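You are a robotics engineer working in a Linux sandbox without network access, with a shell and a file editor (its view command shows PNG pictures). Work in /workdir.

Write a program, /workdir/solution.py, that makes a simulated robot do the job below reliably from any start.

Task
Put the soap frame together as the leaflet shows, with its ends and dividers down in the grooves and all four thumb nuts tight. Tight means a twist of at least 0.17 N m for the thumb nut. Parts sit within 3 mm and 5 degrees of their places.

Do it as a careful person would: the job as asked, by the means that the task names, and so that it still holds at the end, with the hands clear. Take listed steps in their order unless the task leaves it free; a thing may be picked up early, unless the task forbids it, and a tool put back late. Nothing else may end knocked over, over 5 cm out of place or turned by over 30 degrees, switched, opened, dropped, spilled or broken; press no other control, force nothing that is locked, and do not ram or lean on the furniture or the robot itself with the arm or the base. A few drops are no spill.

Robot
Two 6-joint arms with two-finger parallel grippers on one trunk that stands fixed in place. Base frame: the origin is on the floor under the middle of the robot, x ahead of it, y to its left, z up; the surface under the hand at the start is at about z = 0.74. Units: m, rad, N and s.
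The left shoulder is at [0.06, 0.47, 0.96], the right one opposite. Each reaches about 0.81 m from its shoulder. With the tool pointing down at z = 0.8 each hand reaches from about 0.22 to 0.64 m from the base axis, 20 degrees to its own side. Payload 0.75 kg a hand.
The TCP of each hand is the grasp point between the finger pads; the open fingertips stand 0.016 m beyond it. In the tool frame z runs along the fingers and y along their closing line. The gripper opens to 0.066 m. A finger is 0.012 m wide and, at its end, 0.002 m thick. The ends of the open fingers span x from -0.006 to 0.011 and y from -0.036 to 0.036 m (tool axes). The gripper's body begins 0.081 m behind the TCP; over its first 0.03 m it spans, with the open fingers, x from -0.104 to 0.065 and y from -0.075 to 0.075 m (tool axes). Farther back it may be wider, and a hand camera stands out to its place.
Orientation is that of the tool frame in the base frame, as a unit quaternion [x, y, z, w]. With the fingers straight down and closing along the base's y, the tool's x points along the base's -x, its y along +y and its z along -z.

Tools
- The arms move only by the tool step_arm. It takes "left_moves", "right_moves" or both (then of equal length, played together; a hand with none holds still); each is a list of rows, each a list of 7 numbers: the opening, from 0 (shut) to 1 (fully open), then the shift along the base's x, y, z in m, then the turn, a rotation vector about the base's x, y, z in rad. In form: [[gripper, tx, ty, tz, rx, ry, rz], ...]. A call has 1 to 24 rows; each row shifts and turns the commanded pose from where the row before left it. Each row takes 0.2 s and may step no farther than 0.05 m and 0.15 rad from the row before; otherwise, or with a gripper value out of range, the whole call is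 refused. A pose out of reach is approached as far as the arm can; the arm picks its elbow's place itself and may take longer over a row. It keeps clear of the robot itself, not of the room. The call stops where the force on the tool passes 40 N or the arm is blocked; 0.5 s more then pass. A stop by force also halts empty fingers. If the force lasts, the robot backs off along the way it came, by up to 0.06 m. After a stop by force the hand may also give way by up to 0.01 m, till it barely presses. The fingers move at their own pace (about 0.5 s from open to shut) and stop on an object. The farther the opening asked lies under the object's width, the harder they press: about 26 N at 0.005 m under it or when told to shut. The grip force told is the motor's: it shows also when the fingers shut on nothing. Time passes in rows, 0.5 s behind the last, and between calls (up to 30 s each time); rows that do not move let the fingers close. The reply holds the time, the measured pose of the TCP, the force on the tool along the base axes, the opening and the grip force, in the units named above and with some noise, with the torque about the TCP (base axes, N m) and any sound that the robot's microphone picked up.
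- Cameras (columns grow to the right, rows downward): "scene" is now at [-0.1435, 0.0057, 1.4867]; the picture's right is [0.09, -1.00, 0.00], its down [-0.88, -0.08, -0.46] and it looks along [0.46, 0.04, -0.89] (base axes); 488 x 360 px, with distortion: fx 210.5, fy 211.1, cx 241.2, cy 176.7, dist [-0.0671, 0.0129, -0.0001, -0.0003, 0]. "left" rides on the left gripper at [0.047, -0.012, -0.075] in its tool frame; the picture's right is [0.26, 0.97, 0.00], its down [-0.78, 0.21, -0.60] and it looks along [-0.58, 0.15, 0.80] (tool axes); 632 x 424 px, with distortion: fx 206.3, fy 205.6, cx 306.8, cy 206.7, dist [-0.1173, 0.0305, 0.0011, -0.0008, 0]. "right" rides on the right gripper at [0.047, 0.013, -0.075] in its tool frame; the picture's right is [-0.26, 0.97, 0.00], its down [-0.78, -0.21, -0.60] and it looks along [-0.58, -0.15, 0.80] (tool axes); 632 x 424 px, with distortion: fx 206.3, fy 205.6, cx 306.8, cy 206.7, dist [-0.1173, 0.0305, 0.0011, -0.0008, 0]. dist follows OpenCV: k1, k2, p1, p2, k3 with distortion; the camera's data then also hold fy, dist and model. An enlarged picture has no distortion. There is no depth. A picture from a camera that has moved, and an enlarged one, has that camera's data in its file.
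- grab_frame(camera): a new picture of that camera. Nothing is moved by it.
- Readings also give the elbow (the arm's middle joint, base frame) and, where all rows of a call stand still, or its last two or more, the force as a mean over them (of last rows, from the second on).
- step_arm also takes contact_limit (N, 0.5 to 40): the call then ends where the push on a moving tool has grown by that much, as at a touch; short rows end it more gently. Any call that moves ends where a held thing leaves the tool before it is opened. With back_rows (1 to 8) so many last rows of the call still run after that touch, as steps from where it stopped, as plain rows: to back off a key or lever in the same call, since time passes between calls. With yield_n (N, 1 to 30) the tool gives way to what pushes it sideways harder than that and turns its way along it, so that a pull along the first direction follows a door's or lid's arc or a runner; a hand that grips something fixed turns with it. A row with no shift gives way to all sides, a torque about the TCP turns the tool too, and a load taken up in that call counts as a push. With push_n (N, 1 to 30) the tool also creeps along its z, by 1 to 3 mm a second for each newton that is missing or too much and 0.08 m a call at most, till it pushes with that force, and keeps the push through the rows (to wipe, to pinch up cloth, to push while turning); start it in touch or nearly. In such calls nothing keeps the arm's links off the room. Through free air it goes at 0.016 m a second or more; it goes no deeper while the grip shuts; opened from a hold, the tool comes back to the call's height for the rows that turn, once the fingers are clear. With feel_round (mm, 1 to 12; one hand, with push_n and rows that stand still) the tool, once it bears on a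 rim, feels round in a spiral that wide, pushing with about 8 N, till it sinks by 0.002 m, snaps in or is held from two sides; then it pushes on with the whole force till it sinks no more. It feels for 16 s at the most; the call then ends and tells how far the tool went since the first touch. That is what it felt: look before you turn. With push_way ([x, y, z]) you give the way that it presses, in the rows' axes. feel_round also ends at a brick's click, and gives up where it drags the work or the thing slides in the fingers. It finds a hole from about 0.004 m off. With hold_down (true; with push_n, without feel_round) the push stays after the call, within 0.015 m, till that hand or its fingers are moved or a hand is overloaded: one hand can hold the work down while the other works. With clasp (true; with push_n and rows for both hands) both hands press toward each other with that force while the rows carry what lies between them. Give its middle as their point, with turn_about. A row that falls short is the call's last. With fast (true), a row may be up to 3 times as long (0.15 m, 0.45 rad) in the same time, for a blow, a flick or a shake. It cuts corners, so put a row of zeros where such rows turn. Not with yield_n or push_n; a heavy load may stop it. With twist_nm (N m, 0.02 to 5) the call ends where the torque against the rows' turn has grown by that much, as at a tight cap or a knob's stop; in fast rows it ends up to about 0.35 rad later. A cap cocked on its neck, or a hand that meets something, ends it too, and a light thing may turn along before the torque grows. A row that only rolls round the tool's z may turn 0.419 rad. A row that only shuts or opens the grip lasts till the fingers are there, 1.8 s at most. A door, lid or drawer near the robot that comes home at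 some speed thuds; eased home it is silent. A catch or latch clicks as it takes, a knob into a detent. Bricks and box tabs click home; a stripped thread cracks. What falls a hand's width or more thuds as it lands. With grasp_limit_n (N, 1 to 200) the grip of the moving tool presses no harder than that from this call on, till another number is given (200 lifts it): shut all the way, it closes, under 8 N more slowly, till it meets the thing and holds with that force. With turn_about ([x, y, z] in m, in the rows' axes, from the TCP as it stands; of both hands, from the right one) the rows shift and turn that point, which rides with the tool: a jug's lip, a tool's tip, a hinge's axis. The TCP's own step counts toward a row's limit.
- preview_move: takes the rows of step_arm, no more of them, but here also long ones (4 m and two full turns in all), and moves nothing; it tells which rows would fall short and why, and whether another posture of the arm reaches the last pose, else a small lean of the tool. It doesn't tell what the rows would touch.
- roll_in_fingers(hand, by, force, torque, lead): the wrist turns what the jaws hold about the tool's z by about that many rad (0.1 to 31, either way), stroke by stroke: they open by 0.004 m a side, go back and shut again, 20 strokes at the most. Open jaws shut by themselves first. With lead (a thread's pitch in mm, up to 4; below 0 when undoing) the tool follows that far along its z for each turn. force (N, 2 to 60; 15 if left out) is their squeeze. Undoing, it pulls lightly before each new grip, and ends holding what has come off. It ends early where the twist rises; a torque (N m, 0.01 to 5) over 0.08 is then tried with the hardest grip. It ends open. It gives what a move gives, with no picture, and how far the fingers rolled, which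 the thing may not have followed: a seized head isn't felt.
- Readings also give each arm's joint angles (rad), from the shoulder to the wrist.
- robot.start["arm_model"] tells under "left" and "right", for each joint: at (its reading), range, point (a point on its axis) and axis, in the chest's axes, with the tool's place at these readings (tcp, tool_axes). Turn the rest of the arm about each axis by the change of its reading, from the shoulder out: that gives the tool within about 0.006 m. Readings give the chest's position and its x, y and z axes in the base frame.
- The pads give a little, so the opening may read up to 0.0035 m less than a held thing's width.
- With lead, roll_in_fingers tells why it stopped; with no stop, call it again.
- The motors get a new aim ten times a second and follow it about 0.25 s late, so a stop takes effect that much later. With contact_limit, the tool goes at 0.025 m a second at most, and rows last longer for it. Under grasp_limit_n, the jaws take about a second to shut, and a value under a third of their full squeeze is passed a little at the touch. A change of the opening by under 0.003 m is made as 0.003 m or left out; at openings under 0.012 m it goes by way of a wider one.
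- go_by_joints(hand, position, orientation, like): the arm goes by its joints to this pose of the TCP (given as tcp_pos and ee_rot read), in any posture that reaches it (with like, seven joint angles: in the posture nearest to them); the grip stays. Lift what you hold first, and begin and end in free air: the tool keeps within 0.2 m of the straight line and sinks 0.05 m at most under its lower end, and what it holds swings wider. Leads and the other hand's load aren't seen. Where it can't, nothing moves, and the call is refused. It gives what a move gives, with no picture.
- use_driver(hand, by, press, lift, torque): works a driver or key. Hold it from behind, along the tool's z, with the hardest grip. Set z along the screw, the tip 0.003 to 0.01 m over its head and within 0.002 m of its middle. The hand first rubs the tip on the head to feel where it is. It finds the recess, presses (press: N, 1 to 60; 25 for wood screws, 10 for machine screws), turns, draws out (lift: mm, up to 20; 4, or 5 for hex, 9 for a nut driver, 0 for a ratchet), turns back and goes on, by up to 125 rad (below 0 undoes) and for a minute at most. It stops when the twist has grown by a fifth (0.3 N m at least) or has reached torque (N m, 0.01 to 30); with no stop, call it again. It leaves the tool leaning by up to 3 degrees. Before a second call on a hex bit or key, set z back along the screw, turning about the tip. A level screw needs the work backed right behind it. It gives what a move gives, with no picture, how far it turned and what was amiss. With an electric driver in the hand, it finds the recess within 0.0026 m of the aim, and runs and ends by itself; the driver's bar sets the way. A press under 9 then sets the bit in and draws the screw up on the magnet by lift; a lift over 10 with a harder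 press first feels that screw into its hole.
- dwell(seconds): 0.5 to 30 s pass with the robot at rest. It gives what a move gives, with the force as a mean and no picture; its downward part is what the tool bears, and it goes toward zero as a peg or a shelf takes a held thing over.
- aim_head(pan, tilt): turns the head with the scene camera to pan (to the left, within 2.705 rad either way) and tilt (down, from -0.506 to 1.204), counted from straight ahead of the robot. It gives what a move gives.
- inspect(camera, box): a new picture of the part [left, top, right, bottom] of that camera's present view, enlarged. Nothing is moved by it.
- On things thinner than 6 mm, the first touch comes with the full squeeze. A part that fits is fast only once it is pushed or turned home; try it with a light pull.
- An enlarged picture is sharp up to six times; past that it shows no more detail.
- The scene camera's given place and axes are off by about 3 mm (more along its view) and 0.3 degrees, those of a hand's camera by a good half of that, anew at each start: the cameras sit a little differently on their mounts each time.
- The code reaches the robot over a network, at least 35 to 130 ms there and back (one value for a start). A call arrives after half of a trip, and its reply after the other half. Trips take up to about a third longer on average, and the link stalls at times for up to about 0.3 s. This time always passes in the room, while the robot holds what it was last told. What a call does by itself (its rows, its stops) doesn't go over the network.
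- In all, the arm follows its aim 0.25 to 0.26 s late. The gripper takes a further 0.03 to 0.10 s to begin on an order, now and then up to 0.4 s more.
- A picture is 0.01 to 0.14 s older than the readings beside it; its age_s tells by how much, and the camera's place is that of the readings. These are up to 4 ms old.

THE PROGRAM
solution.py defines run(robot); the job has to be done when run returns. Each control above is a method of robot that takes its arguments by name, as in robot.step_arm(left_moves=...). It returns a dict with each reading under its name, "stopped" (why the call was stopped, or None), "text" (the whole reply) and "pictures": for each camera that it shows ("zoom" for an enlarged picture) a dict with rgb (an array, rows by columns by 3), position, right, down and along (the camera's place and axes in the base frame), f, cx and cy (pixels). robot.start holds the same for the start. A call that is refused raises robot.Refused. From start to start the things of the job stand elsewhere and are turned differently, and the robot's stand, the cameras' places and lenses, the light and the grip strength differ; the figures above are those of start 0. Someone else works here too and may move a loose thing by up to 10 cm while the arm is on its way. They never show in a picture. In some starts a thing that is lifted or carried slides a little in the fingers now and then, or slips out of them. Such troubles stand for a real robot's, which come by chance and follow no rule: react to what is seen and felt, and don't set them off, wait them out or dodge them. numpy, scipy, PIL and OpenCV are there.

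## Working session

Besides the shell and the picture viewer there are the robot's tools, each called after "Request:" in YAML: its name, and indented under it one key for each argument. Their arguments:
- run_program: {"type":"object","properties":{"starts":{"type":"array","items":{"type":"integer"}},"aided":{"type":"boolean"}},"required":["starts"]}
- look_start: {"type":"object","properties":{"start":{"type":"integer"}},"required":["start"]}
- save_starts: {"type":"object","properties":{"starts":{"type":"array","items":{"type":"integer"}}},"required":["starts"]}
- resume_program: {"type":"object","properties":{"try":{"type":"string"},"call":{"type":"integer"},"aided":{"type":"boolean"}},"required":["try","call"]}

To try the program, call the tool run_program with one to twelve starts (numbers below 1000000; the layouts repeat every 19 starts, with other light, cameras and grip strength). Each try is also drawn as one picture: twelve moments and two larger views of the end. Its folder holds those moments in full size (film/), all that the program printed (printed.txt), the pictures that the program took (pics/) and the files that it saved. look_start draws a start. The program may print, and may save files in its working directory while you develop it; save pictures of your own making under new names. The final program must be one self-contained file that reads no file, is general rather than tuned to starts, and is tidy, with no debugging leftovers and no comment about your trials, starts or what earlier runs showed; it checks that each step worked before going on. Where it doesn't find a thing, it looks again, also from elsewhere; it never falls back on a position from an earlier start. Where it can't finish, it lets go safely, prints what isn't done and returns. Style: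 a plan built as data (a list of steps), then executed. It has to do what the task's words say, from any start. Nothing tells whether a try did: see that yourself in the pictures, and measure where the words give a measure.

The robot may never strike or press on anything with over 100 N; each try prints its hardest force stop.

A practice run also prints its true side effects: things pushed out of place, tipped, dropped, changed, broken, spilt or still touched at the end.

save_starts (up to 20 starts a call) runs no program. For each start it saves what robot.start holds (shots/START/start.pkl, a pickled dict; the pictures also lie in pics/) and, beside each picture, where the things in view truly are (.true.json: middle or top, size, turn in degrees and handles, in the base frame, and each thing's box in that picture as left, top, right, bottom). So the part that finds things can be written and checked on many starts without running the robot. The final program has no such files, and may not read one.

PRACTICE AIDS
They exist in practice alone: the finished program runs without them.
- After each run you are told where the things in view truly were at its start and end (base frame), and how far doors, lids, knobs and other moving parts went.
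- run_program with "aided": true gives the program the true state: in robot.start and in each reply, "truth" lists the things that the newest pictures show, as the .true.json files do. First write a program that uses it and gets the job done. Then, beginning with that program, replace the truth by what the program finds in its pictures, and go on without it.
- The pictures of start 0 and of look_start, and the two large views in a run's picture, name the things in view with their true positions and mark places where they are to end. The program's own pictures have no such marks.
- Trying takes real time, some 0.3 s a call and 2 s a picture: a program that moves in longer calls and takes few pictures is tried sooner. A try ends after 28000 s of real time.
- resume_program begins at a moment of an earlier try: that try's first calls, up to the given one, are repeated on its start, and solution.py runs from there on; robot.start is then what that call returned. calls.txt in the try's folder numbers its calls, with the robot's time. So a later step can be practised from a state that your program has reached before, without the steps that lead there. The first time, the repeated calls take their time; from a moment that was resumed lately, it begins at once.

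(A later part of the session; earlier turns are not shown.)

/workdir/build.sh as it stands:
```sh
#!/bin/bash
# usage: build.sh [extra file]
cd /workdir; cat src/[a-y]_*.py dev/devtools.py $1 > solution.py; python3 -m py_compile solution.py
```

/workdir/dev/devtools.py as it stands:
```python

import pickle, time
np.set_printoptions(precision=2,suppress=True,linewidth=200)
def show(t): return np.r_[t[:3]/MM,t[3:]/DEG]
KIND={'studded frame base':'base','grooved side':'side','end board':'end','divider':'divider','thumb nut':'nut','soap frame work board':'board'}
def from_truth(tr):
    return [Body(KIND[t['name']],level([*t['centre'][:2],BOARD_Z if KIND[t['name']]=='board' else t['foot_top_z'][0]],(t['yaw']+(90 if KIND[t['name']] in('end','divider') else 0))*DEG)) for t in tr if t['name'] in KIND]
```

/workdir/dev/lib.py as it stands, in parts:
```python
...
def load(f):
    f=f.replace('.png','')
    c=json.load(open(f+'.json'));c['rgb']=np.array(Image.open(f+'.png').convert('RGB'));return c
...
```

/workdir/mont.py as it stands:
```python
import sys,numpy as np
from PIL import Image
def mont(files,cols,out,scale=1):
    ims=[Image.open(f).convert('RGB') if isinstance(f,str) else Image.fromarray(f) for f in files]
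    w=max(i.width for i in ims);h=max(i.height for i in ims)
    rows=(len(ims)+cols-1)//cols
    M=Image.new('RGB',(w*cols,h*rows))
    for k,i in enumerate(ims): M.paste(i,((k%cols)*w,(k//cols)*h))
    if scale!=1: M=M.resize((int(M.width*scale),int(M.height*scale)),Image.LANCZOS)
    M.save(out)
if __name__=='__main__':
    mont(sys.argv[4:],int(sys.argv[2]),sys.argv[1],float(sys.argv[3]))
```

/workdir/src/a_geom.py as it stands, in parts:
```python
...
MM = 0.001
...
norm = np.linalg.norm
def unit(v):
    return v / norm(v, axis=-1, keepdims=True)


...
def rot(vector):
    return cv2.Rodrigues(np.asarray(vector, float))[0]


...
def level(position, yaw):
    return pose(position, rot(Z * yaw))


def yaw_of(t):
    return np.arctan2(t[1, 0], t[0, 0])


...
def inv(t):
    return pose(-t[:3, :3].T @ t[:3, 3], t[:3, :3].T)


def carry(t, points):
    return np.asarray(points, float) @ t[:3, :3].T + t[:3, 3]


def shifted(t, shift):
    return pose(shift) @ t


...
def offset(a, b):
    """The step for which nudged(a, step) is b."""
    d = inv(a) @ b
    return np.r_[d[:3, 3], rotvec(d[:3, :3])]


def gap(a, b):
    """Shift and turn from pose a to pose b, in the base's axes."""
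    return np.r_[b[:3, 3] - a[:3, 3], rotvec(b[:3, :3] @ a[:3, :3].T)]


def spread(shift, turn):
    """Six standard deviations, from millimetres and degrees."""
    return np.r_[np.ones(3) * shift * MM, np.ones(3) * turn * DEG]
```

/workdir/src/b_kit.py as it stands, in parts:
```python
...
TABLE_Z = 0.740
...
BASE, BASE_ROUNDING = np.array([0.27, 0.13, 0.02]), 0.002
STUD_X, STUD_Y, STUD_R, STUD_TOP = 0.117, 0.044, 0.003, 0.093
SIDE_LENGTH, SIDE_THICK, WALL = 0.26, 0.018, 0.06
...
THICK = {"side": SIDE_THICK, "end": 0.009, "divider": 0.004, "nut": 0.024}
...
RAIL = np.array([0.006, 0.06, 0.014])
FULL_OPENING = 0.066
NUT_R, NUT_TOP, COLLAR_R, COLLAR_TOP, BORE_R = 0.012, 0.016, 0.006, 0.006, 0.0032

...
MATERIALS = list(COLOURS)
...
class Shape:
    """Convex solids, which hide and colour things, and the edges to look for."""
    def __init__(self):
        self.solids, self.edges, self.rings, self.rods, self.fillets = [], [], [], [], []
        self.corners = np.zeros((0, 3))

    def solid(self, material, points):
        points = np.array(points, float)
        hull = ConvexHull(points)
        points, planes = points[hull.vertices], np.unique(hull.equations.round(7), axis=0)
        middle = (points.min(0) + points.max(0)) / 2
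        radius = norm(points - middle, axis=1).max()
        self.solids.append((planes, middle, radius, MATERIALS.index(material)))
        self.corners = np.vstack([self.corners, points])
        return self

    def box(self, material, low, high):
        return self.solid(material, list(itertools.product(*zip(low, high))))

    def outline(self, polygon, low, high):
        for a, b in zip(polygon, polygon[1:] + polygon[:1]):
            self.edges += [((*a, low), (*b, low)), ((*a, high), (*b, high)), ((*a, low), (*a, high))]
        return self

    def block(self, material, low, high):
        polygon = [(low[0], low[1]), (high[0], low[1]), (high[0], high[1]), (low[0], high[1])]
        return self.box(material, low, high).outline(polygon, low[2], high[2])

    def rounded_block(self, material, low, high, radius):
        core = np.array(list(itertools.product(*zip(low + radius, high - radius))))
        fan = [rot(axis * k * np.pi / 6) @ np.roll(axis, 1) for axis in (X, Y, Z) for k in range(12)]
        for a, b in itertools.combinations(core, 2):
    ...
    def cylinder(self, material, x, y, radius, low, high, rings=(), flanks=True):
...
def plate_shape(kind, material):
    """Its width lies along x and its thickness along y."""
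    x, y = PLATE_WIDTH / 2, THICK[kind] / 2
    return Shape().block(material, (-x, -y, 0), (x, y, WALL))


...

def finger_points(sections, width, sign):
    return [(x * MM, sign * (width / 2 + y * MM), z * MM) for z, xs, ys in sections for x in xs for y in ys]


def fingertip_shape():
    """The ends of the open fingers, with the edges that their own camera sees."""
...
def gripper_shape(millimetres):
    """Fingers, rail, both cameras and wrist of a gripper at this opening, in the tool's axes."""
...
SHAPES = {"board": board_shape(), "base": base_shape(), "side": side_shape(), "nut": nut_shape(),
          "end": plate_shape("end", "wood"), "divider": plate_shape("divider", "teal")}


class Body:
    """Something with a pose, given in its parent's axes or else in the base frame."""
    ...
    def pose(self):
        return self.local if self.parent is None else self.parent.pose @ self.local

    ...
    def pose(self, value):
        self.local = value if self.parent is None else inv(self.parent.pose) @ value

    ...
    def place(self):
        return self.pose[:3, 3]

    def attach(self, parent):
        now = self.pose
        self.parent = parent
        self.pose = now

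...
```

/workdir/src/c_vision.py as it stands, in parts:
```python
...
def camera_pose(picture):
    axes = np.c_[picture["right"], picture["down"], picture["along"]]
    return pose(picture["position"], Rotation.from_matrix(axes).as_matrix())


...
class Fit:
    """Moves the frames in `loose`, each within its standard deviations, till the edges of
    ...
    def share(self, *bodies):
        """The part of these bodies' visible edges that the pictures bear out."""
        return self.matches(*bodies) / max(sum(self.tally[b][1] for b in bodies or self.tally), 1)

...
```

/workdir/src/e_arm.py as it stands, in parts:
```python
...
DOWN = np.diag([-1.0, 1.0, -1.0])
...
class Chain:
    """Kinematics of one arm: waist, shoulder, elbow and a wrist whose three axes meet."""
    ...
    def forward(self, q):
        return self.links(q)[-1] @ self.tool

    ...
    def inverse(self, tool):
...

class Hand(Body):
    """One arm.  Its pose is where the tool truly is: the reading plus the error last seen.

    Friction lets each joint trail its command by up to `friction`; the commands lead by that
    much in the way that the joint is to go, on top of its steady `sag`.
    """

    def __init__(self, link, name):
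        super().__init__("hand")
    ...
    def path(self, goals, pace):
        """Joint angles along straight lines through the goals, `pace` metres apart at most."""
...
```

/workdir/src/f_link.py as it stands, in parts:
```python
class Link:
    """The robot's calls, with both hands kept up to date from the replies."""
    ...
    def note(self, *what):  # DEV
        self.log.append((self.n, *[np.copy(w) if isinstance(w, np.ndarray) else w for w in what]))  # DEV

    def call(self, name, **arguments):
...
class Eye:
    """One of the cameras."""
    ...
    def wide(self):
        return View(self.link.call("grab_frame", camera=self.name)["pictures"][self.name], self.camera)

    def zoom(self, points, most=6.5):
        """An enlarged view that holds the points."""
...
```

View /workdir/pics/m2.png

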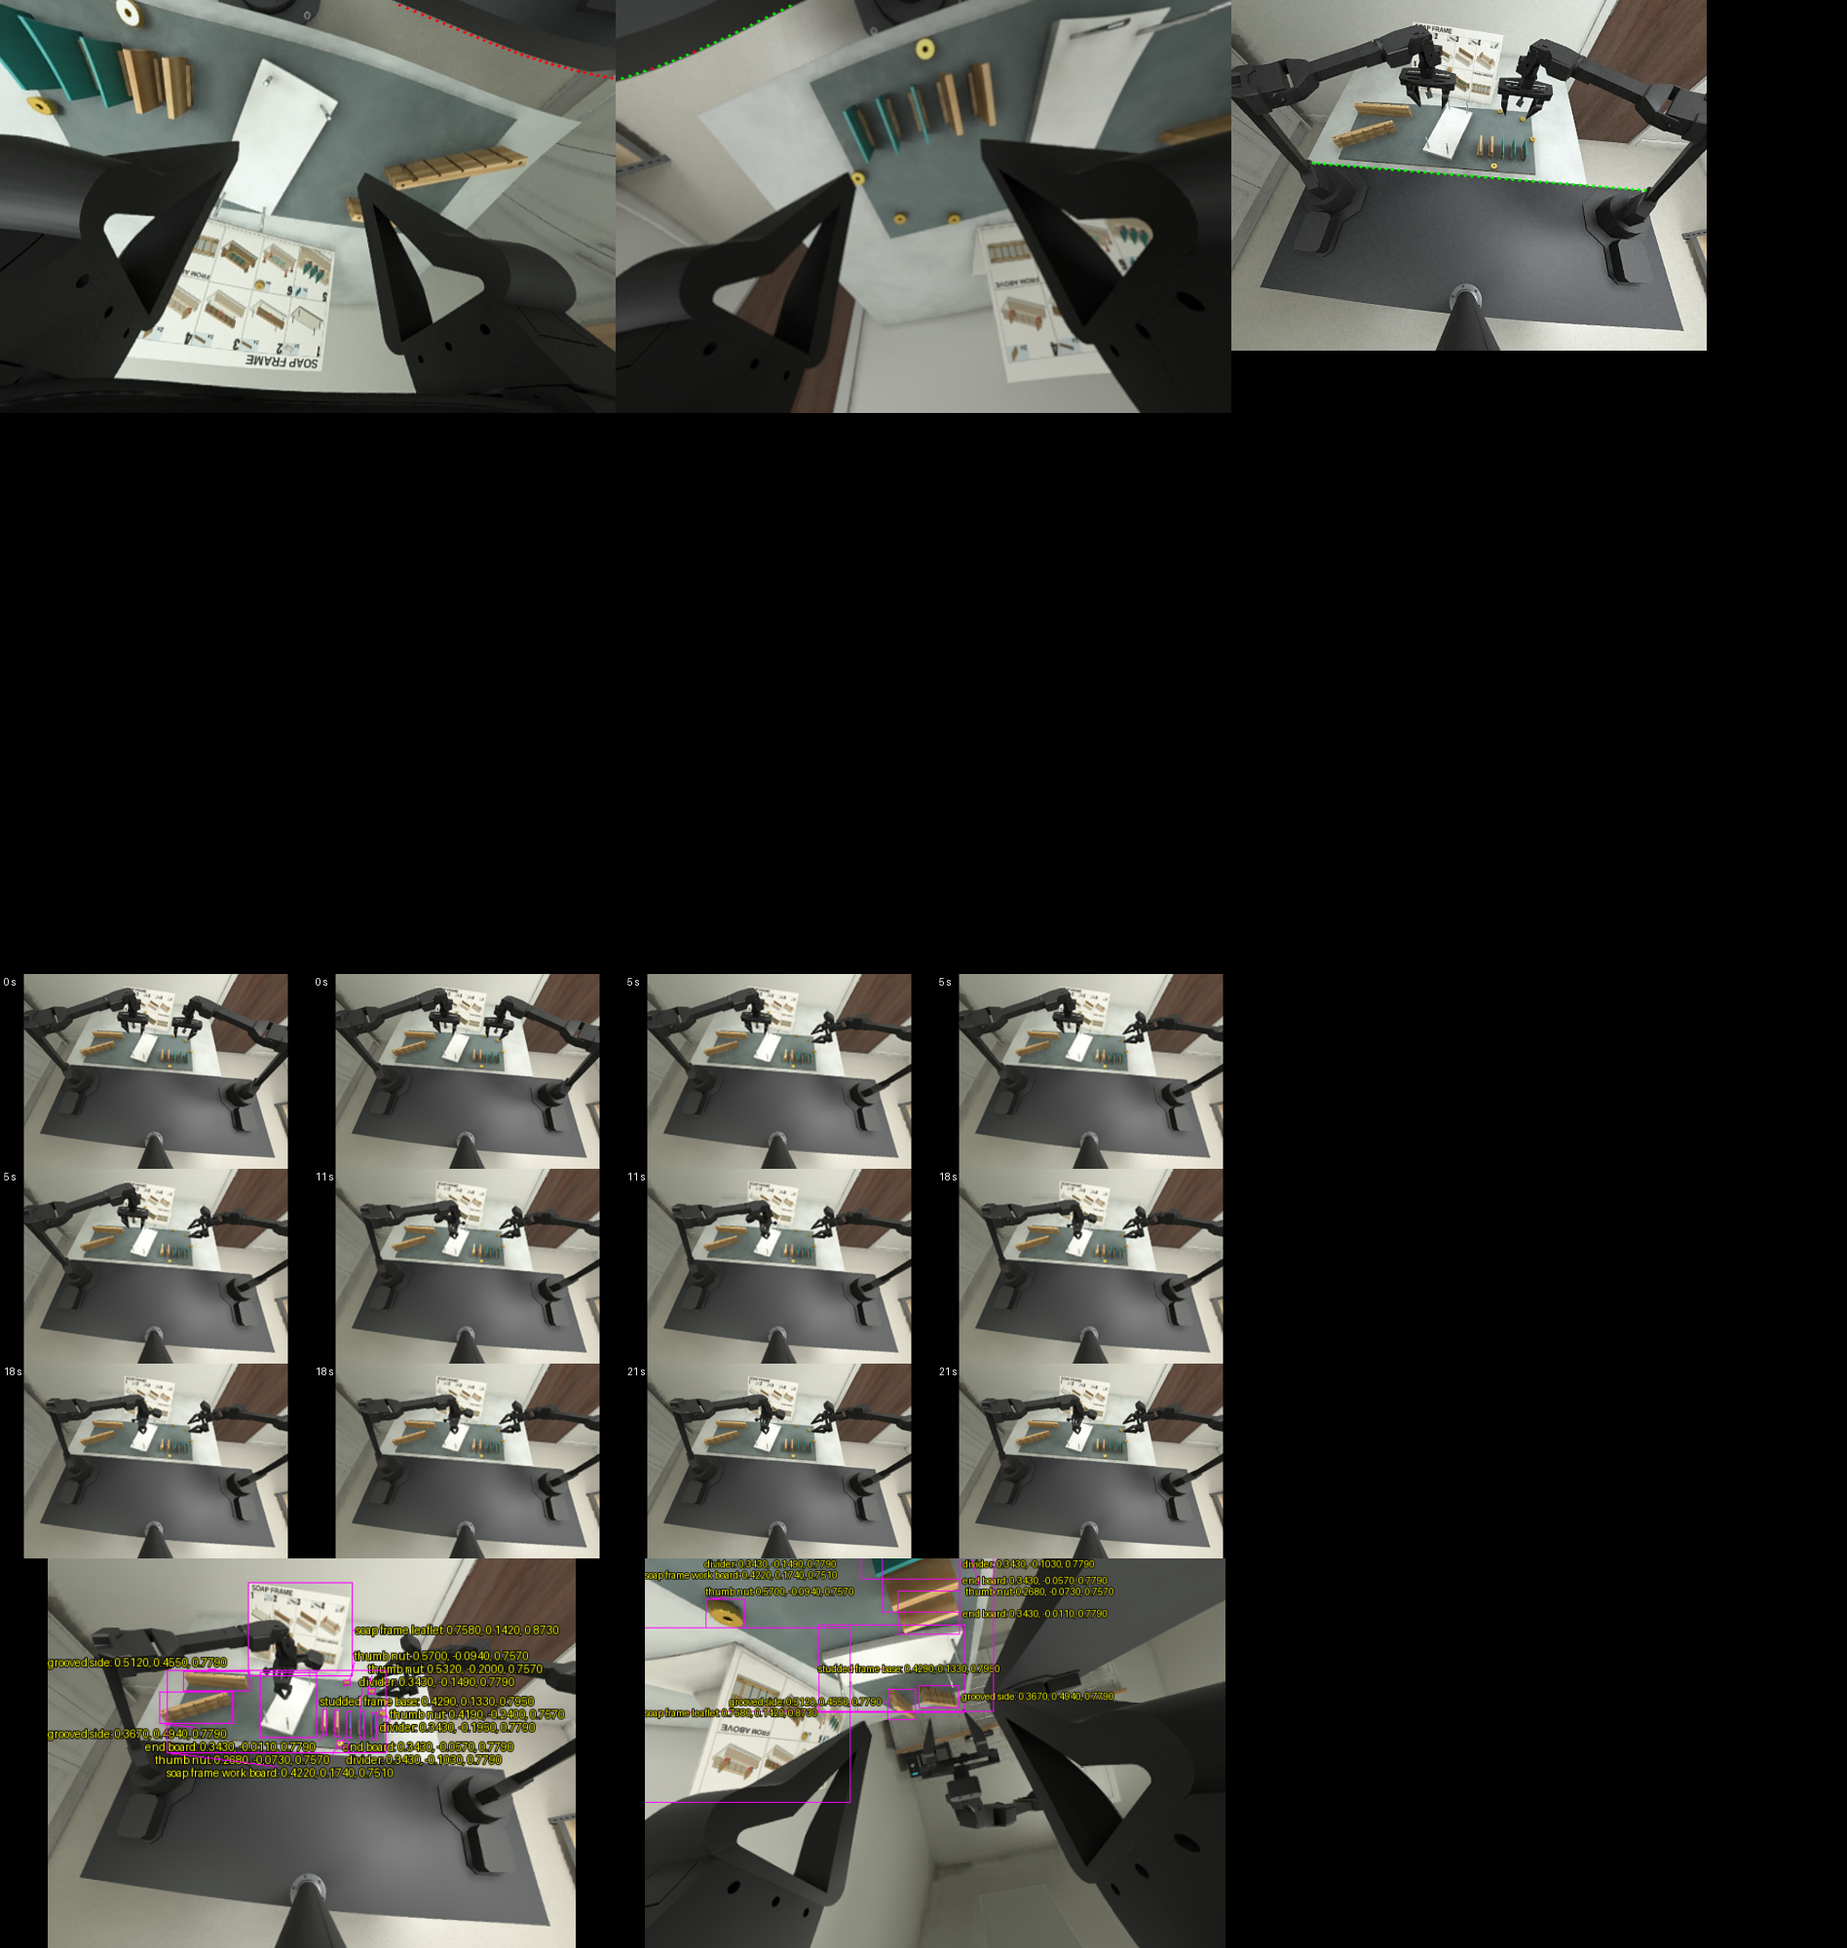

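```bash
cd /workdir && python3 - <<'E'
s=open('src/b_kit.py').read()
s=s.replace('''        self.corners = np.zeros((0, 3))

''','''        self.corners, self.wire = np.zeros((2, 0, 3))

''')
a=s.index('    def solid(self');b=s.index('    def box(self')
s=s[:a]+'''    def solid(self, material, points):
        hull = ConvexHull(np.array(points, float))
        points, planes = hull.points[hull.vertices], np.unique(hull.equations.round(7), axis=0)
        middle = (points.min(0) + points.max(0)) / 2
        self.solids.append((planes, middle, norm(points - middle, axis=1).max(), MATERIALS.index(material)))
        self.corners = np.vstack([self.corners, points])
        self.low, self.high = self.corners.min(0), self.corners.max(0)
        self.middle, self.radius = (self.low + self.high) / 2, norm(self.high - self.low) / 2
        wire = [self.wire]
        for face, plane, neighbours in zip(hull.simplices, hull.equations, hull.neighbors):
            for k in np.flatnonzero(hull.equations[neighbours, :3] @ plane[:3] < 0.999):
                a, b = hull.points[np.delete(face, k)]
                wire.append(np.linspace(a, b, min(int(norm(b - a) / 0.005) + 2, 50)))
        wire = np.vstack(wire)
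        self.wire = wire[np.unique((wire / 0.002).round(), axis=0, return_index=True)[1]]
        return self

    def distance(self, points, most):
        """How near the points come, at least; `most` if they all stay farther off."""
        points = points[((points > self.low - most) & (points < self.high + most)).all(1)]
        for planes, *_ in self.solids if len(points) else ():
            most = min(most, (planes[:, :3] @ points.T + planes[:, 3:]).max(0).min())
        return most

'''+s[b:]
s=s.replace('''def finger_points(''','''def leaflet_shape():
    """It stands like a roof, with its ridge along x."""
    x, y, z = LEAFLET * (0.5, 0.5, 1)
    return Shape().solid("robot", [(end, *point) for end in (-x, x) for point in ((-y, 0), (y, 0), (0, z))])


def trunk_shape():
    """The deck and the pedestals that the arms stand on."""
    shape = Shape().box("robot", (-0.2, -0.66, 0.79), (0.193, 0.66, 0.825))
    for y in (-0.47, 0.47):
        shape.cylinder("robot", 0.06, y, 0.11, 0.82, 0.845).cylinder("robot", 0.06, y, 0.075, 0.82, 1.0)
    return shape


def finger_points(''')
s=s.replace("FULL_OPENING = 0.066\n","LEAFLET = np.array([0.42, 0.193, 0.265])\nFULL_OPENING = 0.066\n")
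s=s.replace('''"divider": plate_shape("divider", "teal")}
''','''"divider": plate_shape("divider", "teal"),
          "leaflet": leaflet_shape(), "trunk": trunk_shape(), "fingertips": fingertip_shape(),
          "table": Shape().box("table", (0, -1, TABLE_Z - 0.2), (1.2, 1, TABLE_Z)),
          "limb": Shape().box("robot", (-0.03, -0.03, -0.03), (0.03, 0.03, 0.33))}


def clearance(shape, at, bodies, most=0.03):
    """The least gap between a shape at this pose and the bodies; `most` if it is wider."""
    middle, wire = carry(at, shape.middle), carry(at, shape.wire)
    for body in bodies:
        other, there = body.shape, body.pose
        if norm(carry(there, other.middle) - middle) < shape.radius + other.radius + most:
            most = other.distance(carry(inv(there), wire), most)
            most = shape.distance(carry(inv(at) @ there, other.wire), most)
    return most
''')
open('src/b_kit.py','w').write(s)

s=open('src/e_arm.py').read()
a=s.index('class Hand(Body)')
s=s[:a].rstrip()+'''

    def effect(self, q, point):
        """Shift of a point of the tool, and its turn, for each radian of each joint."""
        links = self.links(q)
        point = carry(links[-1] @ self.tool, point)
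        axes = np.array([link[:3, :3] @ axis for link, axis in zip(links, self.axes)])
        levers = [point - carry(link, on_axis) for link, on_axis in zip(links, self.points)]
        return np.c_[np.cross(axes, levers), axes].T

    def bones(self, q):
        """Where shoulder, elbow and wrist are."""
        links = self.links(q)
        return self.shoulder, carry(links[1], self.elbow), carry(links[2], self.wrist)

    def trail(self, q):
        """Command less angle of each joint, as it is drawn down (row 0) or up (row 1)."""
        shoulder, elbow, wrist = self.bones(q)
        weight = carry(self.forward(q), (0, 0, -0.14))
        reach, fore = (weight - (shoulder, elbow))[:, :2] @ unit((wrist - shoulder)[:2])
        sag = np.array([0, -43 * reach, -35 * fore, 0, 4, 0])
        friction = np.array([2.0, 29 * reach, 22 * fore, 2.8, 3.5, 1.5])
        return np.array([sag - friction, sag + friction]) / 1000


class Hand(Body):
    """One arm.  Its pose is where the tool truly is: the reading plus the error last seen.

    Weight and friction make each joint trail its command.  A joint that is to move is led by
    that much, as learned on the way; one that is to rest is commanded to the middle of its play.
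    """

    def __init__(self, link, name):
        super().__init__("hand")
        self.link, self.name = link, name
        start = link.robot.start
        self.chain = Chain(start, name)
        self.error, self.learned = np.zeros(6), np.zeros((2, 6))
        self.limbs = [Body("limb"), Body("limb")]
        self.take_reading(start)
        self.opening = self.width
        self.rejoin()
        self.eye = Eye(link, name, Body("camera", inv(self.read) @ camera_pose(start["pictures"][name]), self))
        self.held = None

    def heading(self, tool):
        to = carry(tool, self.chain.wrist_in_tool) - self.chain.shoulder
        return rot(Z * np.arctan2(to[1], to[0]))

    def with_error(self, tool, sign):
        shift, turn = sign * self.error.reshape(2, 3) @ self.heading(tool).T
        return pose(tool[:3, 3] + shift, rot(turn) @ tool[:3, :3])

    def reading_at(self, tool):
        """What the motors would read with the tool truly at this pose."""
        guess = self.with_error(tool, -1)
        return guess @ inv(self.with_error(guess, 1)) @ tool

    def pose_at(self, q):
        return self.with_error(self.chain.forward(q), 1)

    def joints_at(self, tool):
        return self.chain.inverse(self.reading_at(tool))

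    def reaches(self, tool, spare=0.012):
        return self.chain.reaches(self.with_error(tool, -1), spare)

    def learn_error(self):
        self.error = (gap(self.read, self.pose).reshape(2, 3) @ self.heading(self.read)).ravel()

    def take_reading(self, reply):
        self.read = pose(reply[self.name + "_tcp_pos"], Rotation.from_quat(reply[self.name + "_ee_rot"]).as_matrix())
        self.q = self.chain.inverse(self.read)
        self.pose = self.with_error(self.read, 1)
        self.width = reply[self.name + "_width"]
        self.shape = gripper_shape(round(self.width / MM))
        bones = self.chain.bones(self.q)
        for limb, a, b in zip(self.limbs, bones, bones[1:]):
            across, along = self.heading(self.read)[:, 1], unit(b - a)
            limb.pose = pose(a, np.c_[np.cross(across, along), across, along])

    def rejoin(self):
        """Takes up the command again after the robot has moved it by itself."""
        self.aim = self.chain.forward(self.q + self.trail(self.q).mean(0))

    def trail(self, q):
        return self.chain.trail(q) + self.learned

    def send(self, aims, **options):
        rows = []
        for aim in aims:
            step, self.aim = gap(self.aim, aim), aim
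            n = int(max(norm(step[:3]) / 0.048, norm(step[3:]) / 0.145)) + 1
            rows += [[float(v) for v in (np.clip(self.opening / FULL_OPENING, 0, 1), *step / n)]] * n
        for first in range(0, len(rows), 24):
            reply = self.link.call("step_arm", **{self.name + "_moves": rows[first:first + 24]}, **options)
            if reply["stopped"]:
                self.rejoin()
                raise Setback(f"the {self.name} arm was stopped: {reply['stopped']}")

    def follow(self, path, free=True, rest=0, **options):
        """Draws the joints along the path; `free` says that nothing will be touched."""
        anchor, way, aims = self.q, np.zeros(6), []
        far = abs(path[-1] - self.q)[:3].max() > 0.15
        if far:
            self.learned[:] = 0.5 * (self.learned + self.learned.mean(0))
        for q in path:
            going = abs(q - anchor) > 0.0004
            way, anchor = np.where(going, np.sign(q - anchor), way), np.where(going, q, anchor)
            down, up = self.trail(q)
            aims.append(self.chain.forward(q + (up + down) / 2 + way * (up - down) / 2))
        self.send(aims + aims[-1:] * rest, **options)
        self.link.note("follow", self.name, path[-1], way, self.q, self.learned, free)  # DEV
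        if free:
            short = np.clip(path[-1] - self.q, -0.04, 0.04) * abs(way)
            gain = np.where(abs(short) > 0.006, 0.85, 0.5)
            self.learned += gain * short * np.where([way < 0, way > 0], 1, 0.8 if far else 0.3)
            self.learned[0] = np.minimum(self.learned[0], self.learned[1] + np.ptp(self.chain.trail(self.q), axis=0))

    def line(self, q, goal, pace):
        """Joint angles along the straight line from q to the goal, `pace` metres apart."""
        here = self.chain.forward(q)
        step = gap(here, self.reading_at(goal))
        n = int(max(norm(step[:3]) / pace, norm(step[3:]) / (4 * pace))) + 1
        return [self.chain.inverse(pose(here[:3, 3] + t * step[:3], rot(t * step[3:]) @ here[:3, :3]))
                for t in np.arange(1, n + 1) / n]

    def swing(self, q, goal):
        """Joint angles from q to the goal with all joints turning evenly, eased at both ends."""
        turn = self.joints_at(goal) - q
        poses = [self.chain.forward(q + t * turn) for t in np.linspace(0, 1, 5)]
        steps = np.array([gap(a, b) for a, b in zip(poses, poses[1:])])
        n = int(4 * max(norm(steps[:, :3], axis=1).max() / 0.04, norm(steps[:, 3:], axis=1).max() / 0.135)) + 1
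        return [q + t * turn for t in (*(np.arange(n) + 0.5) / n, 1)]

    def move(self, goal, pace=0.02, **options):
        self.follow(self.line(self.q, goal, pace), **options)

    def settle(self, goal, slack, point=(0, 0, 0), tries=8, sinking=False):
        """Creeps on till the tool's `point` is within `slack` (base axes) of where the goal has
        it, or with `sinking` will be so once the shoulder alone has lowered it that far."""
        tip = pose(point)
        for attempt in range(tries + 1):
            miss = gap(self.pose @ tip, goal @ tip) / slack
            effect = self.chain.effect(self.q, point) / slack[:, None]
            if sinking:
                lowering = np.eye(6) - np.outer(effect[:, 1] / effect[2, 1], np.eye(6)[2])
                miss, effect = lowering @ miss, lowering @ effect
                effect[2] = self.chain.effect(self.q, point)[2] / slack[2]
            if abs(miss).max() < 1 + 0.1 * attempt:
                return True
            if attempt < tries:
                self.follow([self.q + easiest_step(effect, miss)])
        return False

    def sink(self, depth, point=(0, 0, 0), free=False):
        """Lowers the tool by the shoulder alone, which leaves its aim undisturbed."""
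        turn = -depth / self.chain.effect(self.q, point)[2, 1] * np.eye(6)[1]
        self.follow([self.q + turn / 2, self.q + turn], free=free)

    def grip(self, opening, **options):
        self.opening = opening
        self.send([self.aim], **options)

    def relax(self):
        """Stops pressing on whatever the tool touches."""
        self.follow([self.q], free=False)


def easiest_step(effect, miss):
    """The joint step that best removes the miss; each joint that moves adds some scatter."""
    options = []
    for chosen in itertools.product((0, 1), repeat=6):
        used = effect * chosen
        step = np.linalg.solve(used.T @ used + 100 * np.eye(6), used.T @ miss) * chosen
        options.append((norm(effect @ step - miss) ** 2 + (0.0006 * norm(used)) ** 2 + 1e6 * (not any(chosen)), step))
    return min(options, key=lambda option: option[0])[1]


'''
open('src/e_arm.py','w').write(s)
s=open('src/f_link.py').read()
s='''class Setback(Exception):
    """A step did not go as it should."""


'''+s
open('src/f_link.py','w').write(s)
E
cat > dev/x5.py <<'E'
def run(robot):
    link=Link(robot)
    try: exp(robot,link)
    finally: pickle.dump(link.log,open('log.pkl','wb'))
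def draw(fit,name,k=1.5):
    out=[];i=0
    for e in fit.sets:
        im=cv2.resize(e.view.rgb.clip(0,255).astype('u1'),None,fx=k,fy=k,interpolation=cv2.INTER_CUBIC)
        for p in e.pixels:
            cv2.circle(im,tuple(int(v) for v in ((p+0.5)*k-0.5)*16),16,(0,255,0) if fit.matched[i] else (255,0,0),-1,cv2.LINE_AA,4);i+=1
        out.append(np.pad(im,((0,int(424*k)-im.shape[0]),(0,int(632*k)-im.shape[1]),(0,0))))
    if len(out)%2: out.append(out[0]*0)
    cv2.imwrite(name,np.vstack([np.hstack(out[i:i+2]) for i in range(0,len(out),2)])[...,::-1])
def exp(robot,link):
    np.set_printoptions(precision=1)
    L,R=link.hands
    B=from_truth(robot.start['truth']); base=B[0]; board=B[-1]
    head=Body('head',camera_pose(robot.start['pictures']['scene']))
    S=Eye(link,'scene',head)
    tips=Body('fingertips')
    for h in (L,R):
        tips.parent=h
        f=Fit([h.eye.lens],[tips],[tips],{h.eye.camera:spread(2.2,0.1)});print(h.eye.camera.local[:3,3]/MM,f.share())
    ALL=B+[L,R,*L.limbs,*R.limbs,Body('trunk')]
    def dn(p,yaw,tilt=0): return pose(p,rot(Z*yaw)@DOWN@rot(Y*tilt))
    def go(h,g): h.follow(h.swing(h.q,g))
    for h,sg in ((L,1),(R,-1)): go(h,dn([0.25,sg*0.6,1.05],0))
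    V=[S.zoom(carry(b.pose,b.shape.corners)) for b in (B[0],B[1],B[5],B[-1])]
    Fit(V,B,ALL,{head:spread(4,0.4)})
    flat=lambda a,b: spread([a,a,0],[0,0,b])
    F={b:flat(1,0.4*(b.kind!='nut')) for b in B};F[head]=spread(4,.4)
    Fit(V,B,ALL,F,wide=False)
    def look(h,s=(3,1.5),part=None):
        v=h.eye.wide()
        Bs=[b for b in B if b.parent is not h]
        f=Fit([v],Bs,ALL,{h:spread(*s)})
        lo={h:spread(1,.5)}
        if part: lo[part]=flat(2,1*(part.kind!='nut'))
        f=Fit([v],Bs,ALL,lo);h.learn_error()
        print(link.n,'look',show(h.error),round(f.share(),2))
    def pick(h,part,grasp):
        h.opening=THICK[part.kind]+0.024
        go(h,shifted(part.pose@grasp,Z*0.1));look(h,(6,3),part)
        h.move(shifted(part.pose@grasp,Z*0.03));look(h,part=part)
        h.move(part.pose@grasp,pace=0.01);n=link.n
        h.settle(part.pose@grasp,spread([.7,.7,1.2],1));print('at grasp',link.n-n,show(offset(part.pose@grasp,h.pose)))
        h.grip(0);print('width',h.width)
        part.attach(h);part.local[1,3]=0
        h.move(shifted(h.pose,Z*(0.94-h.place[2])))
    k=[0]
    def align_look(h,part,goal,first):
        pts=carry(goal,part.shape.corners)
        V=[h.eye.wide(),h.eye.zoom(carry(h.pose,[[a,b,.03] for a in(-.03,.06) for b in(-.03,.03)])),S.zoom(pts)]
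        lo={h:spread(2,1) if first else spread(.7,.3),part:spread([2,.7,2],[1,3,1]) if first else spread(1,[.5,2,.5]),base:flat(1,.4)}
        f=Fit(V,B,ALL,lo);h.learn_error();k[0]+=1;draw(f,f'fit{k[0]}.jpg')
        print(link.n,k[0],'align err',show(h.error),'inhand',show(offset(f.before[part],part.local)),'base',show(offset(f.before[base],base.local))[[0,1,5]],round(f.share(part),2),round(f.share(base),2))
    def insert(h,part,seat,entry,slack):
        for attempt in range(6):
            goal=lambda: base.pose@shifted(seat,Z*entry)
            if attempt==0:
                go(h,shifted(goal()@inv(part.local),Z*0.03));align_look(h,part,goal(),True)
            h.move(shifted(goal()@inv(part.local),Z*0.005),pace=0.008)
            align_look(h,part,goal(),False)
            n=link.n;ok=h.settle(goal()@inv(part.local),slack,part.local[:3,3],sinking=True)
            o=offset(goal(),part.pose);print(' settled',ok,link.n-n,show(o))
            h.sink(o[2]+0.006,part.local[:3,3]);o=offset(goal(),part.pose);print(' sunk',show(o))
            if o[2]<-0.004 or part.kind=='nut': return True
            h.sink(-0.008)
    for i,part in enumerate(B[1:3]):
        seat=level([0,(-STUD_Y,STUD_Y)[i],BASE[2]],np.pi*i)
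        G=[dn([0,0,0.054],yaw)@pose([-0.0035,0,0]) for yaw in (0,np.pi)]
        g=min(G,key=lambda g:max(abs(L.joints_at(p@g)[5]) for p in (part.pose,base.pose@seat)))
        pick(L,part,g)
        if not insert(L,part,seat,STUD_TOP-BASE[2],spread([.3,.3,3],[.8,.8,.15])): return
        for z in (0.05,0.025,-0.003):
            L.move(base.pose@shifted(seat,Z*z)@inv(part.local),pace=0.006,free=False);print(' down',z,show(offset(base.pose@seat,part.pose)))
        L.relax();L.grip(0.04);part.attach(base);part.local=seat
        L.move(shifted(L.pose,Z*0.06))
        V=[L.eye.wide(),S.zoom(carry(base.pose,base.shape.corners))]
        f=Fit(V,B,ALL,{L:spread(2,1),base:flat(2,1),part:spread(1,.3)});L.learn_error();print('placed',show(offset(seat,part.local)),show(offset(f.before[base],base.local)),f.share(part))
    nut=min([b for b in B if b.kind=='nut'],key=lambda b:b.place[0]);nut.pose=level(nut.place,0)
    g=dn([0,0,0.019],0)@pose([-0.001,0,0])
    L.move(shifted(L.pose,Z*0.04));pick(L,nut,g)
    seat=level([STUD_X,-STUD_Y,BASE[2]+WALL],-yaw_of(base.pose))
    insert(L,nut,seat,STUD_TOP-BASE[2]-WALL,spread([.3,.3,3],[.8,.8,5]))
    print('CALL',link.n)
    for i in range(5):
        r=link.call('roll_in_fingers',hand='left',by=3.0 if i==0 else 31,lead=1.0,torque=0.25)
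        print([l for l in r['text'].split('\n') if not l.startswith(('left_','right','chest','head'))],show(offset(base.pose@seat,nut.pose)),L.width)
        L.eye.zoom(carry(L.pose,[[a,b,.015] for a in(-.02,.02) for b in(-.03,.03)]))
        if r['stopped']: break
    L.rejoin();L.opening=0.05;L.move(shifted(L.pose,Z*0.06));L.eye.wide()
E
./build.sh dev/x5.py
```

```text
(no output)
```

Request:
run_program:
  starts: [0]
  aided: true

```text
start 0: the program ran to its end; ended at 187 s after 96 calls; force stops 0; side effects: none; picture: runs/010_start0/film.png
truly, at the start (base frame, m): studded frame base middle [0.429, 0.133, 0.795], turned 165.0 degrees; grooved side middle [0.367, 0.494, 0.779], turned 115.0 degrees; grooved side middle [0.512, 0.455, 0.779], turned -90.0 degrees; end board middle [0.343, -0.011, 0.779], turned -90.0 degrees; end board middle [0.343, -0.057, 0.779], turned -90.0 degrees; divider middle [0.343, -0.103, 0.779], turned -90.0 degrees; divider middle [0.343, -0.149, 0.779], turned -90.0 degrees; divider middle [0.343, -0.195, 0.779], turned -90.0 degrees; thumb nut middle [0.532, -0.2, 0.757], turned -163.0 degrees; thumb nut middle [0.57, -0.094, 0.757], turned 151.0 degrees; thumb nut middle [0.419, -0.24, 0.757], turned -116.0 degrees; thumb nut middle [0.268, -0.073, 0.757], turned -89.0 degrees; soap frame work board middle [0.422, 0.174, 0.751], turned -90.0 degrees
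truly, at the end (base frame, m): studded frame base middle [0.428, 0.131, 0.795], turned 166.0 degrees; grooved side middle [0.438, 0.173, 0.799], turned 166.0 degrees; grooved side middle [0.418, 0.089, 0.799], turned -14.0 degrees; end board middle [0.343, -0.012, 0.779], turned -90.0 degrees; end board middle [0.343, -0.058, 0.779], turned -90.0 degrees; divider middle [0.343, -0.104, 0.779], turned -90.0 degrees; divider middle [0.343, -0.15, 0.779], turned -90.0 degrees; divider middle [0.343, -0.196, 0.779], turned -90.0 degrees; thumb nut middle [0.532, -0.2, 0.757], turned -163.0 degrees; thumb nut middle [0.57, -0.094, 0.757], turned 151.0 degrees; thumb nut middle [0.419, -0.24, 0.757], turned -116.0 degrees; thumb nut middle [0.325, 0.201, 0.842], turned -102.0 degrees; soap frame work board middle [0.422, 0.174, 0.751], turned -90.0 degrees; soap frame leaflet middle [0.758, 0.142, 0.873], turned -100.0 degrees
[ 48.2 -13.5 -77. ] 1.0
[ 46.1  11.8 -73.2] 1.0
8 look [ 0.2  0.9  1.2  1.6  0.6 -2.2] 0.95
10 look [-0.6 -0.5  1.6  1.3  0.5 -2.4] 0.94
at grasp 3 [-0.   0.1  0.5  0.5 -0.1  0.2]
width 0.0176
20 1 align err [ 0.5  2.   0.4  2.2  0.5 -1.6] inhand [ 0.3 -0.8  0.1 -0.1 -0.3  0.2] base [0.4 0.3 0. ] 0.82 0.96
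24 2 align err [ 0.2  2.1 -0.1  2.1  0.4 -1.9] inhand [-0.   0.  -0.1  0.   0.  -0.1] base [ 0.1  0.  -0. ] 0.83 0.96
 settled True 2 [-0.8  0.1  3.9  0.5  0.2  0.1]
 sunk [ 0.5 -1.1 -5.7  0.1 -0.6  0. ]
 down 0.05 [-0.7 -0.6 51.1 -0.1 -0.2  0.3]
 down 0.025 [-1.  -0.4 26.4 -0.2 -0.2  0.4]
 down -0.003 [-1.9  0.4 -0.3 -0.1 -0.   0.4]
placed [-0.7  0.7 -0.1 -0.1  0.  -0.1] [-0.6 -0.1 -0.  -0.   0.  -0.1] 0.9617346938775511
37 look [ 0.8  0.8  1.2  1.8  0.7 -2. ] 0.95
39 look [-0.2  0.4  1.3  1.7  0.5 -2.1] 0.94
at grasp 0 [0.4 0.5 0.1 0.1 0.2 0.1]
width 0.0176
46 3 align err [ 0.3  2.6 -0.6  2.3  0.7 -1.4] inhand [-0.3 -0.1 -0.  -1.  -0.   0.2] base [-0.1  0.1 -0. ] 0.82 0.97
50 4 align err [ 0.3  2.2 -0.8  2.1  0.7 -1.6] inhand [ 0. -0. -0. -0. -0. -0.] base [0. 0. 0.] 0.82 0.97
 settled False 8 [ 0.7  0.2  4.3 -0.1 -0.1 -0.1]
 sunk [-1.6  1.3 -5.1  0.3  0.8  0.1]
 down 0.05 [ 0.8  0.1 51.  -0.2  0.  -0.2]
 down 0.025 [ 3.8  0.1 46.5 -0.6 -1.3  0.1]
 down -0.003 [ 0.5  0.3 -2.5 -0.2  0.   0.3]
placed [-0.5  0.7  0.2 -0.1 -0.1 -0.1] [ 0.1 -0.1  0.  -0.   0.  -0. ] 0.9161290322580645
70 look [-1.1  2.6 -2.3  2.3  0.6 -1.4] 0.97
72 look [-1.6  2.9 -2.3  2.4  0.8 -1.6] 0.9
at grasp 0 [-0.2 -0.3 -0.7  0.   0.1 -0.4]
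width 0.0235
79 5 align err [-0.9  3.  -0.5  1.9  0.6 -2.2] inhand [-0.6  0.1  0.7 -0.1 -1.4 -0.1] base [0.1 0.2 0.1] 0.7 0.84
83 6 align err [-0.4  3.1 -0.3  1.8  0.5 -2.3] inhand [-0.1  0.1  0.  -0.1  0.3 -0. ] base [ 0. -0.  0.] 0.69 0.82
 settled True 6 [ 1.6 -1.7  6.1 -1.  -0.2 -0.9]
 sunk [-0.2  0.5 -6.1  0.2  1.2 -0.9]
CALL 90
['time_s: 92.1', 'fingers rolled: 3.002', 'strokes: 2'] [   1.6   -0.4    5.4   -5.1    0.6 -172.7] 0.0375
['time_s: 185.4', 'fingers rolled: 3.526', 'strokes: 4', 'stopped: the twist at the wrist rose to the torque asked for'] [  0.6  -5.2  -8.5   4.2  -1.4 156.8] 0.0661
```

```bash
cd /workdir; P=runs/010_start0; python3 mont.py pics/m.png 3 1 $(ls $P/pics/*.png | tail -3); python3 mont.py pics/m2.png 2 0.5 $P/fit2.jpg $P/fit6.jpg; python3 mont.py pics/m.png 1 1 pics/m2.png pics/m.png; tail -8 $P/calls.txt | cut -c1-400
```

```text
89 83.3 s step_arm
90 84.3 s step_arm
91 92.1 s roll_in_fingers
92 92.2 s inspect
93 185.4 s roll_in_fingers
94 185.4 s inspect
95 186.6 s step_arm
96 186.6 s grab_frame
```

View /workdir/pics/m.png

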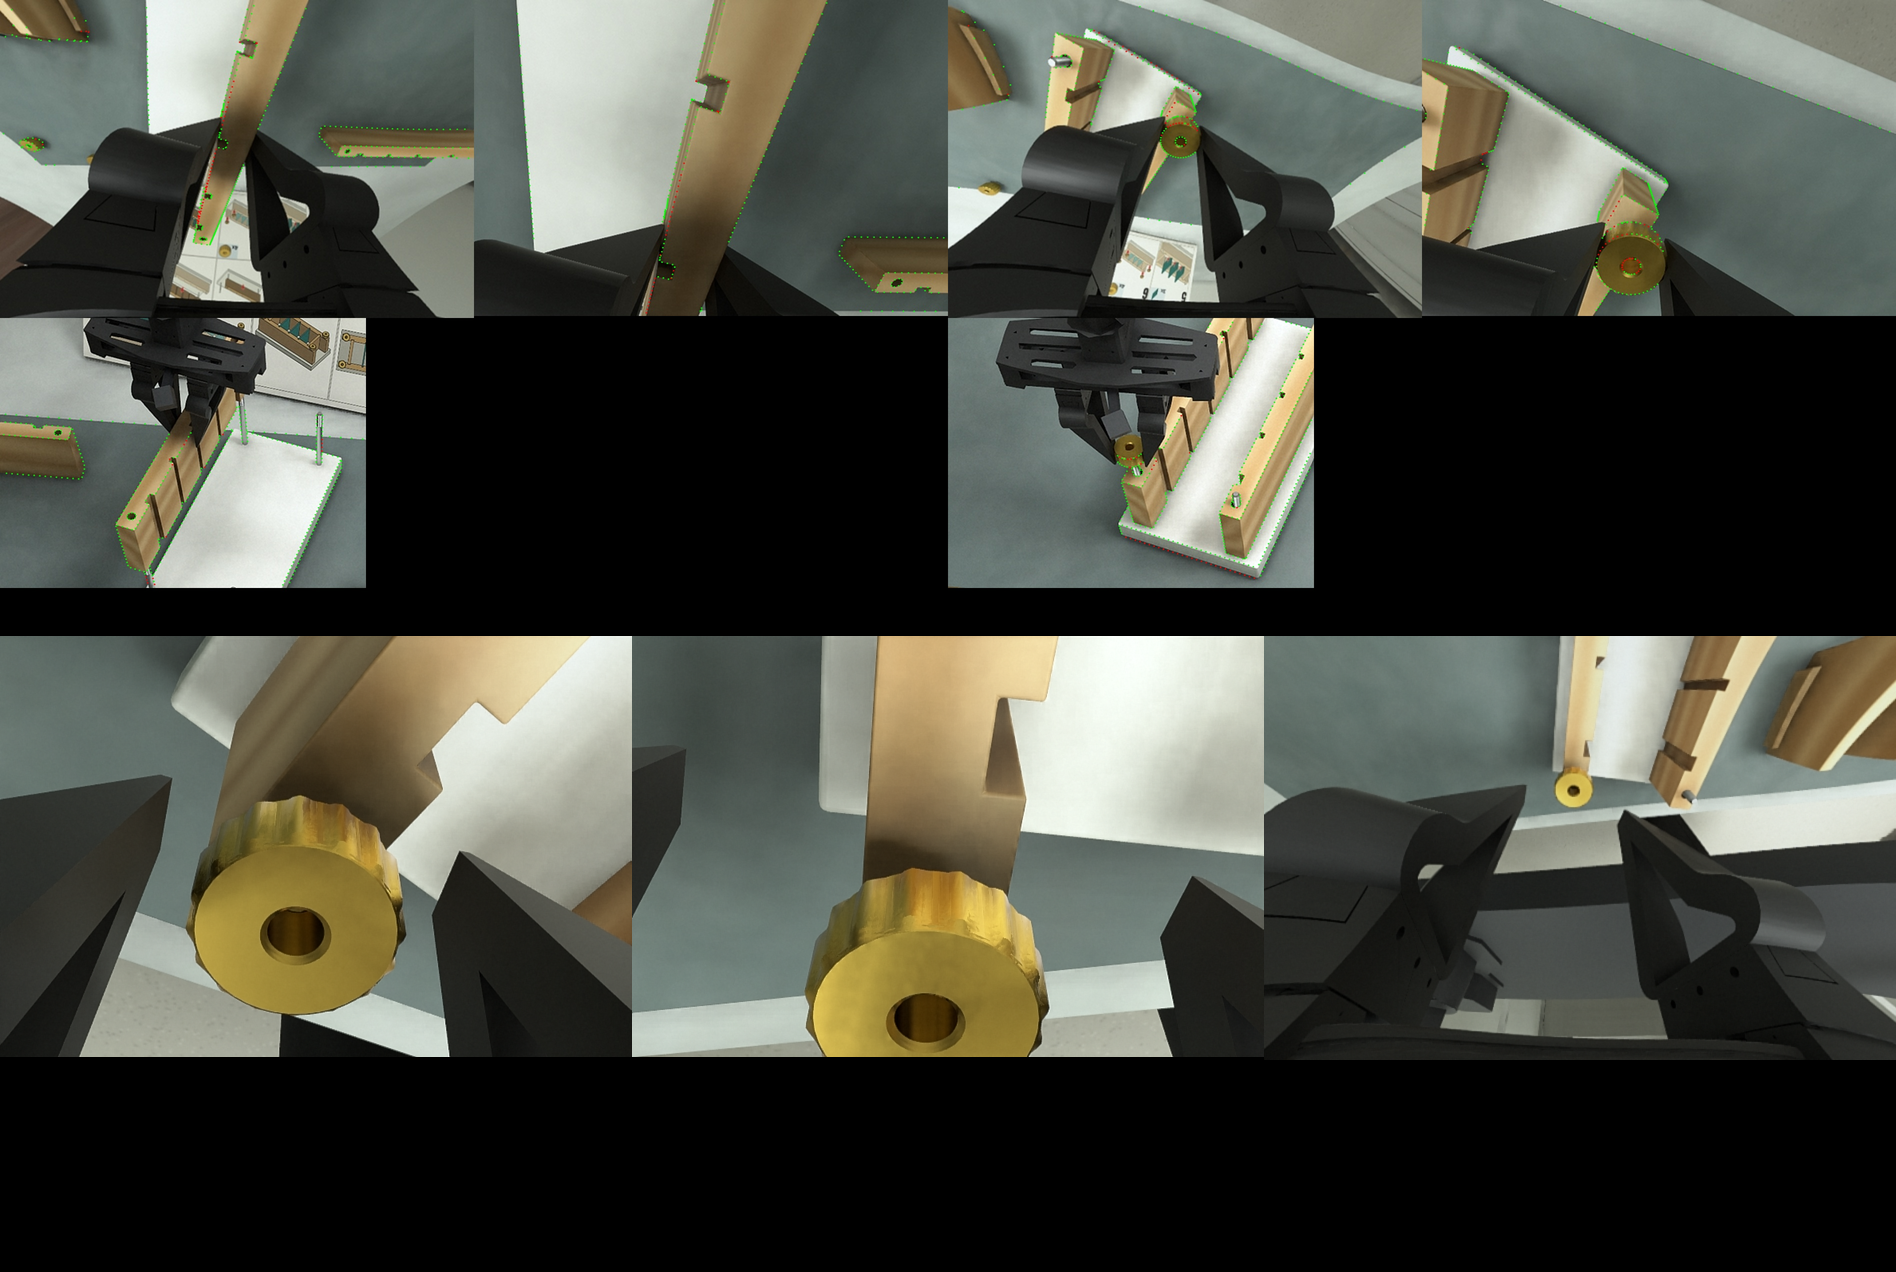

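```bash
cd /workdir && cat >> dev/devtools.py <<'E'
def draw(fit,name,k=1.5):
    out=[];i=0
    for e in fit.sets:
        im=cv2.resize(e.view.rgb.clip(0,255).astype('u1'),None,fx=k,fy=k,interpolation=cv2.INTER_CUBIC)
        for p in e.pixels:
            cv2.circle(im,tuple(int(v) for v in ((p+0.5)*k-0.5)*16),16,(0,255,0) if fit.matched[i] else (255,0,0),-1,cv2.LINE_AA,4);i+=1
        out.append(np.pad(im,((0,int(424*k)-im.shape[0]),(0,int(632*k)-im.shape[1]),(0,0))))
    if not out: return
    if len(out)%2: out.append(out[0]*0)
    cv2.imwrite(name,np.vstack([np.hstack(out[i:i+2]) for i in range(0,len(out),2)])[...,::-1])
E
cat > dev/x6.py <<'E'
class Fake:
    def __init__(s,robot):
        s.r=robot;s.start=pickle.load(open('/workdir/shots/0/start.pkl','rb'))
    def __getattr__(s,n): return getattr(s.r,n)
def run(robot):
    print(list(robot.start), __name__)
    link=Link(Fake(robot))
    for h in link.hands: h.take_reading(robot.start)
    L=link.hands[0]
    for l in pickle.load(open('/workdir/runs/010_start0/log.pkl','rb')):
        if l[0]<=90 and l[1]=='call' and 'left_moves' in l[3]:
            for r in l[3]['left_moves']: L.aim=pose(L.aim[:3,3]+r[1:4],rot(r[4:])@L.aim[:3,:3])
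        if l[0]<=90 and l[1]=='follow' and l[2]=='left': L.learned=l[6]
    L.opening=0
    try: exp(robot,link)
    finally: pickle.dump(link.log,open('log.pkl','wb'))
def exp(robot,link):
    np.set_printoptions(precision=1)
    L,R=link.hands
    T0=L.read
    def st(tag):
        r=link.last
        print(link.n,tag,r['time_s'],show(gap(T0,L.read))[:3],'q6 %.3f lag %.0f tz %.2f w %.1f'%(L.q[5],(L.chain.inverse(L.aim)-L.q)[5]*1e3,r['left_wrist_torque'][2],L.width*1e3),r['stopped'] or '',[l for l in r['text'].split('\n') if 'ound' in l] or '')
    def roll(a,step=0.41,**o):
        n=int(abs(a)/step)+1
        v=L.aim[:3,2]*a/n
        r=link.call('step_arm',left_moves=[[L.opening/FULL_OPENING,0,0,0,*map(float,v)]]*n,**o)
        L.aim=L.aim@level([0,0,0],a)
        if r['stopped']: L.rejoin()
        return r['stopped']
    L.relax();st('relax')
    for i in range(10):
        L.grip(0.036);st('open')
        if i%2==0: L.eye.zoom(carry(L.pose,[[a,b,.015] for a in(-.02,.02) for b in(-.03,.03)]))
        roll(-2.7-L.q[5]);st('back')
        L.grip(0);st('shut')
        s=None
        for k in range(3):
            s=roll(1.8,0.25,twist_nm=0.15);st(' turn')
            if s: break
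        if s: break
    for k in range(14):
        roll(0.012);st(' wind')
        if abs(link.last['left_wrist_torque'][2])>0.5: break
    for k in range(8): roll(-0.012);st(' unwind')
    L.grip(0.05);L.move(shifted(L.pose,Z*0.06));L.eye.wide()
E
./build.sh dev/x6.py
```

```text
(no output)
```

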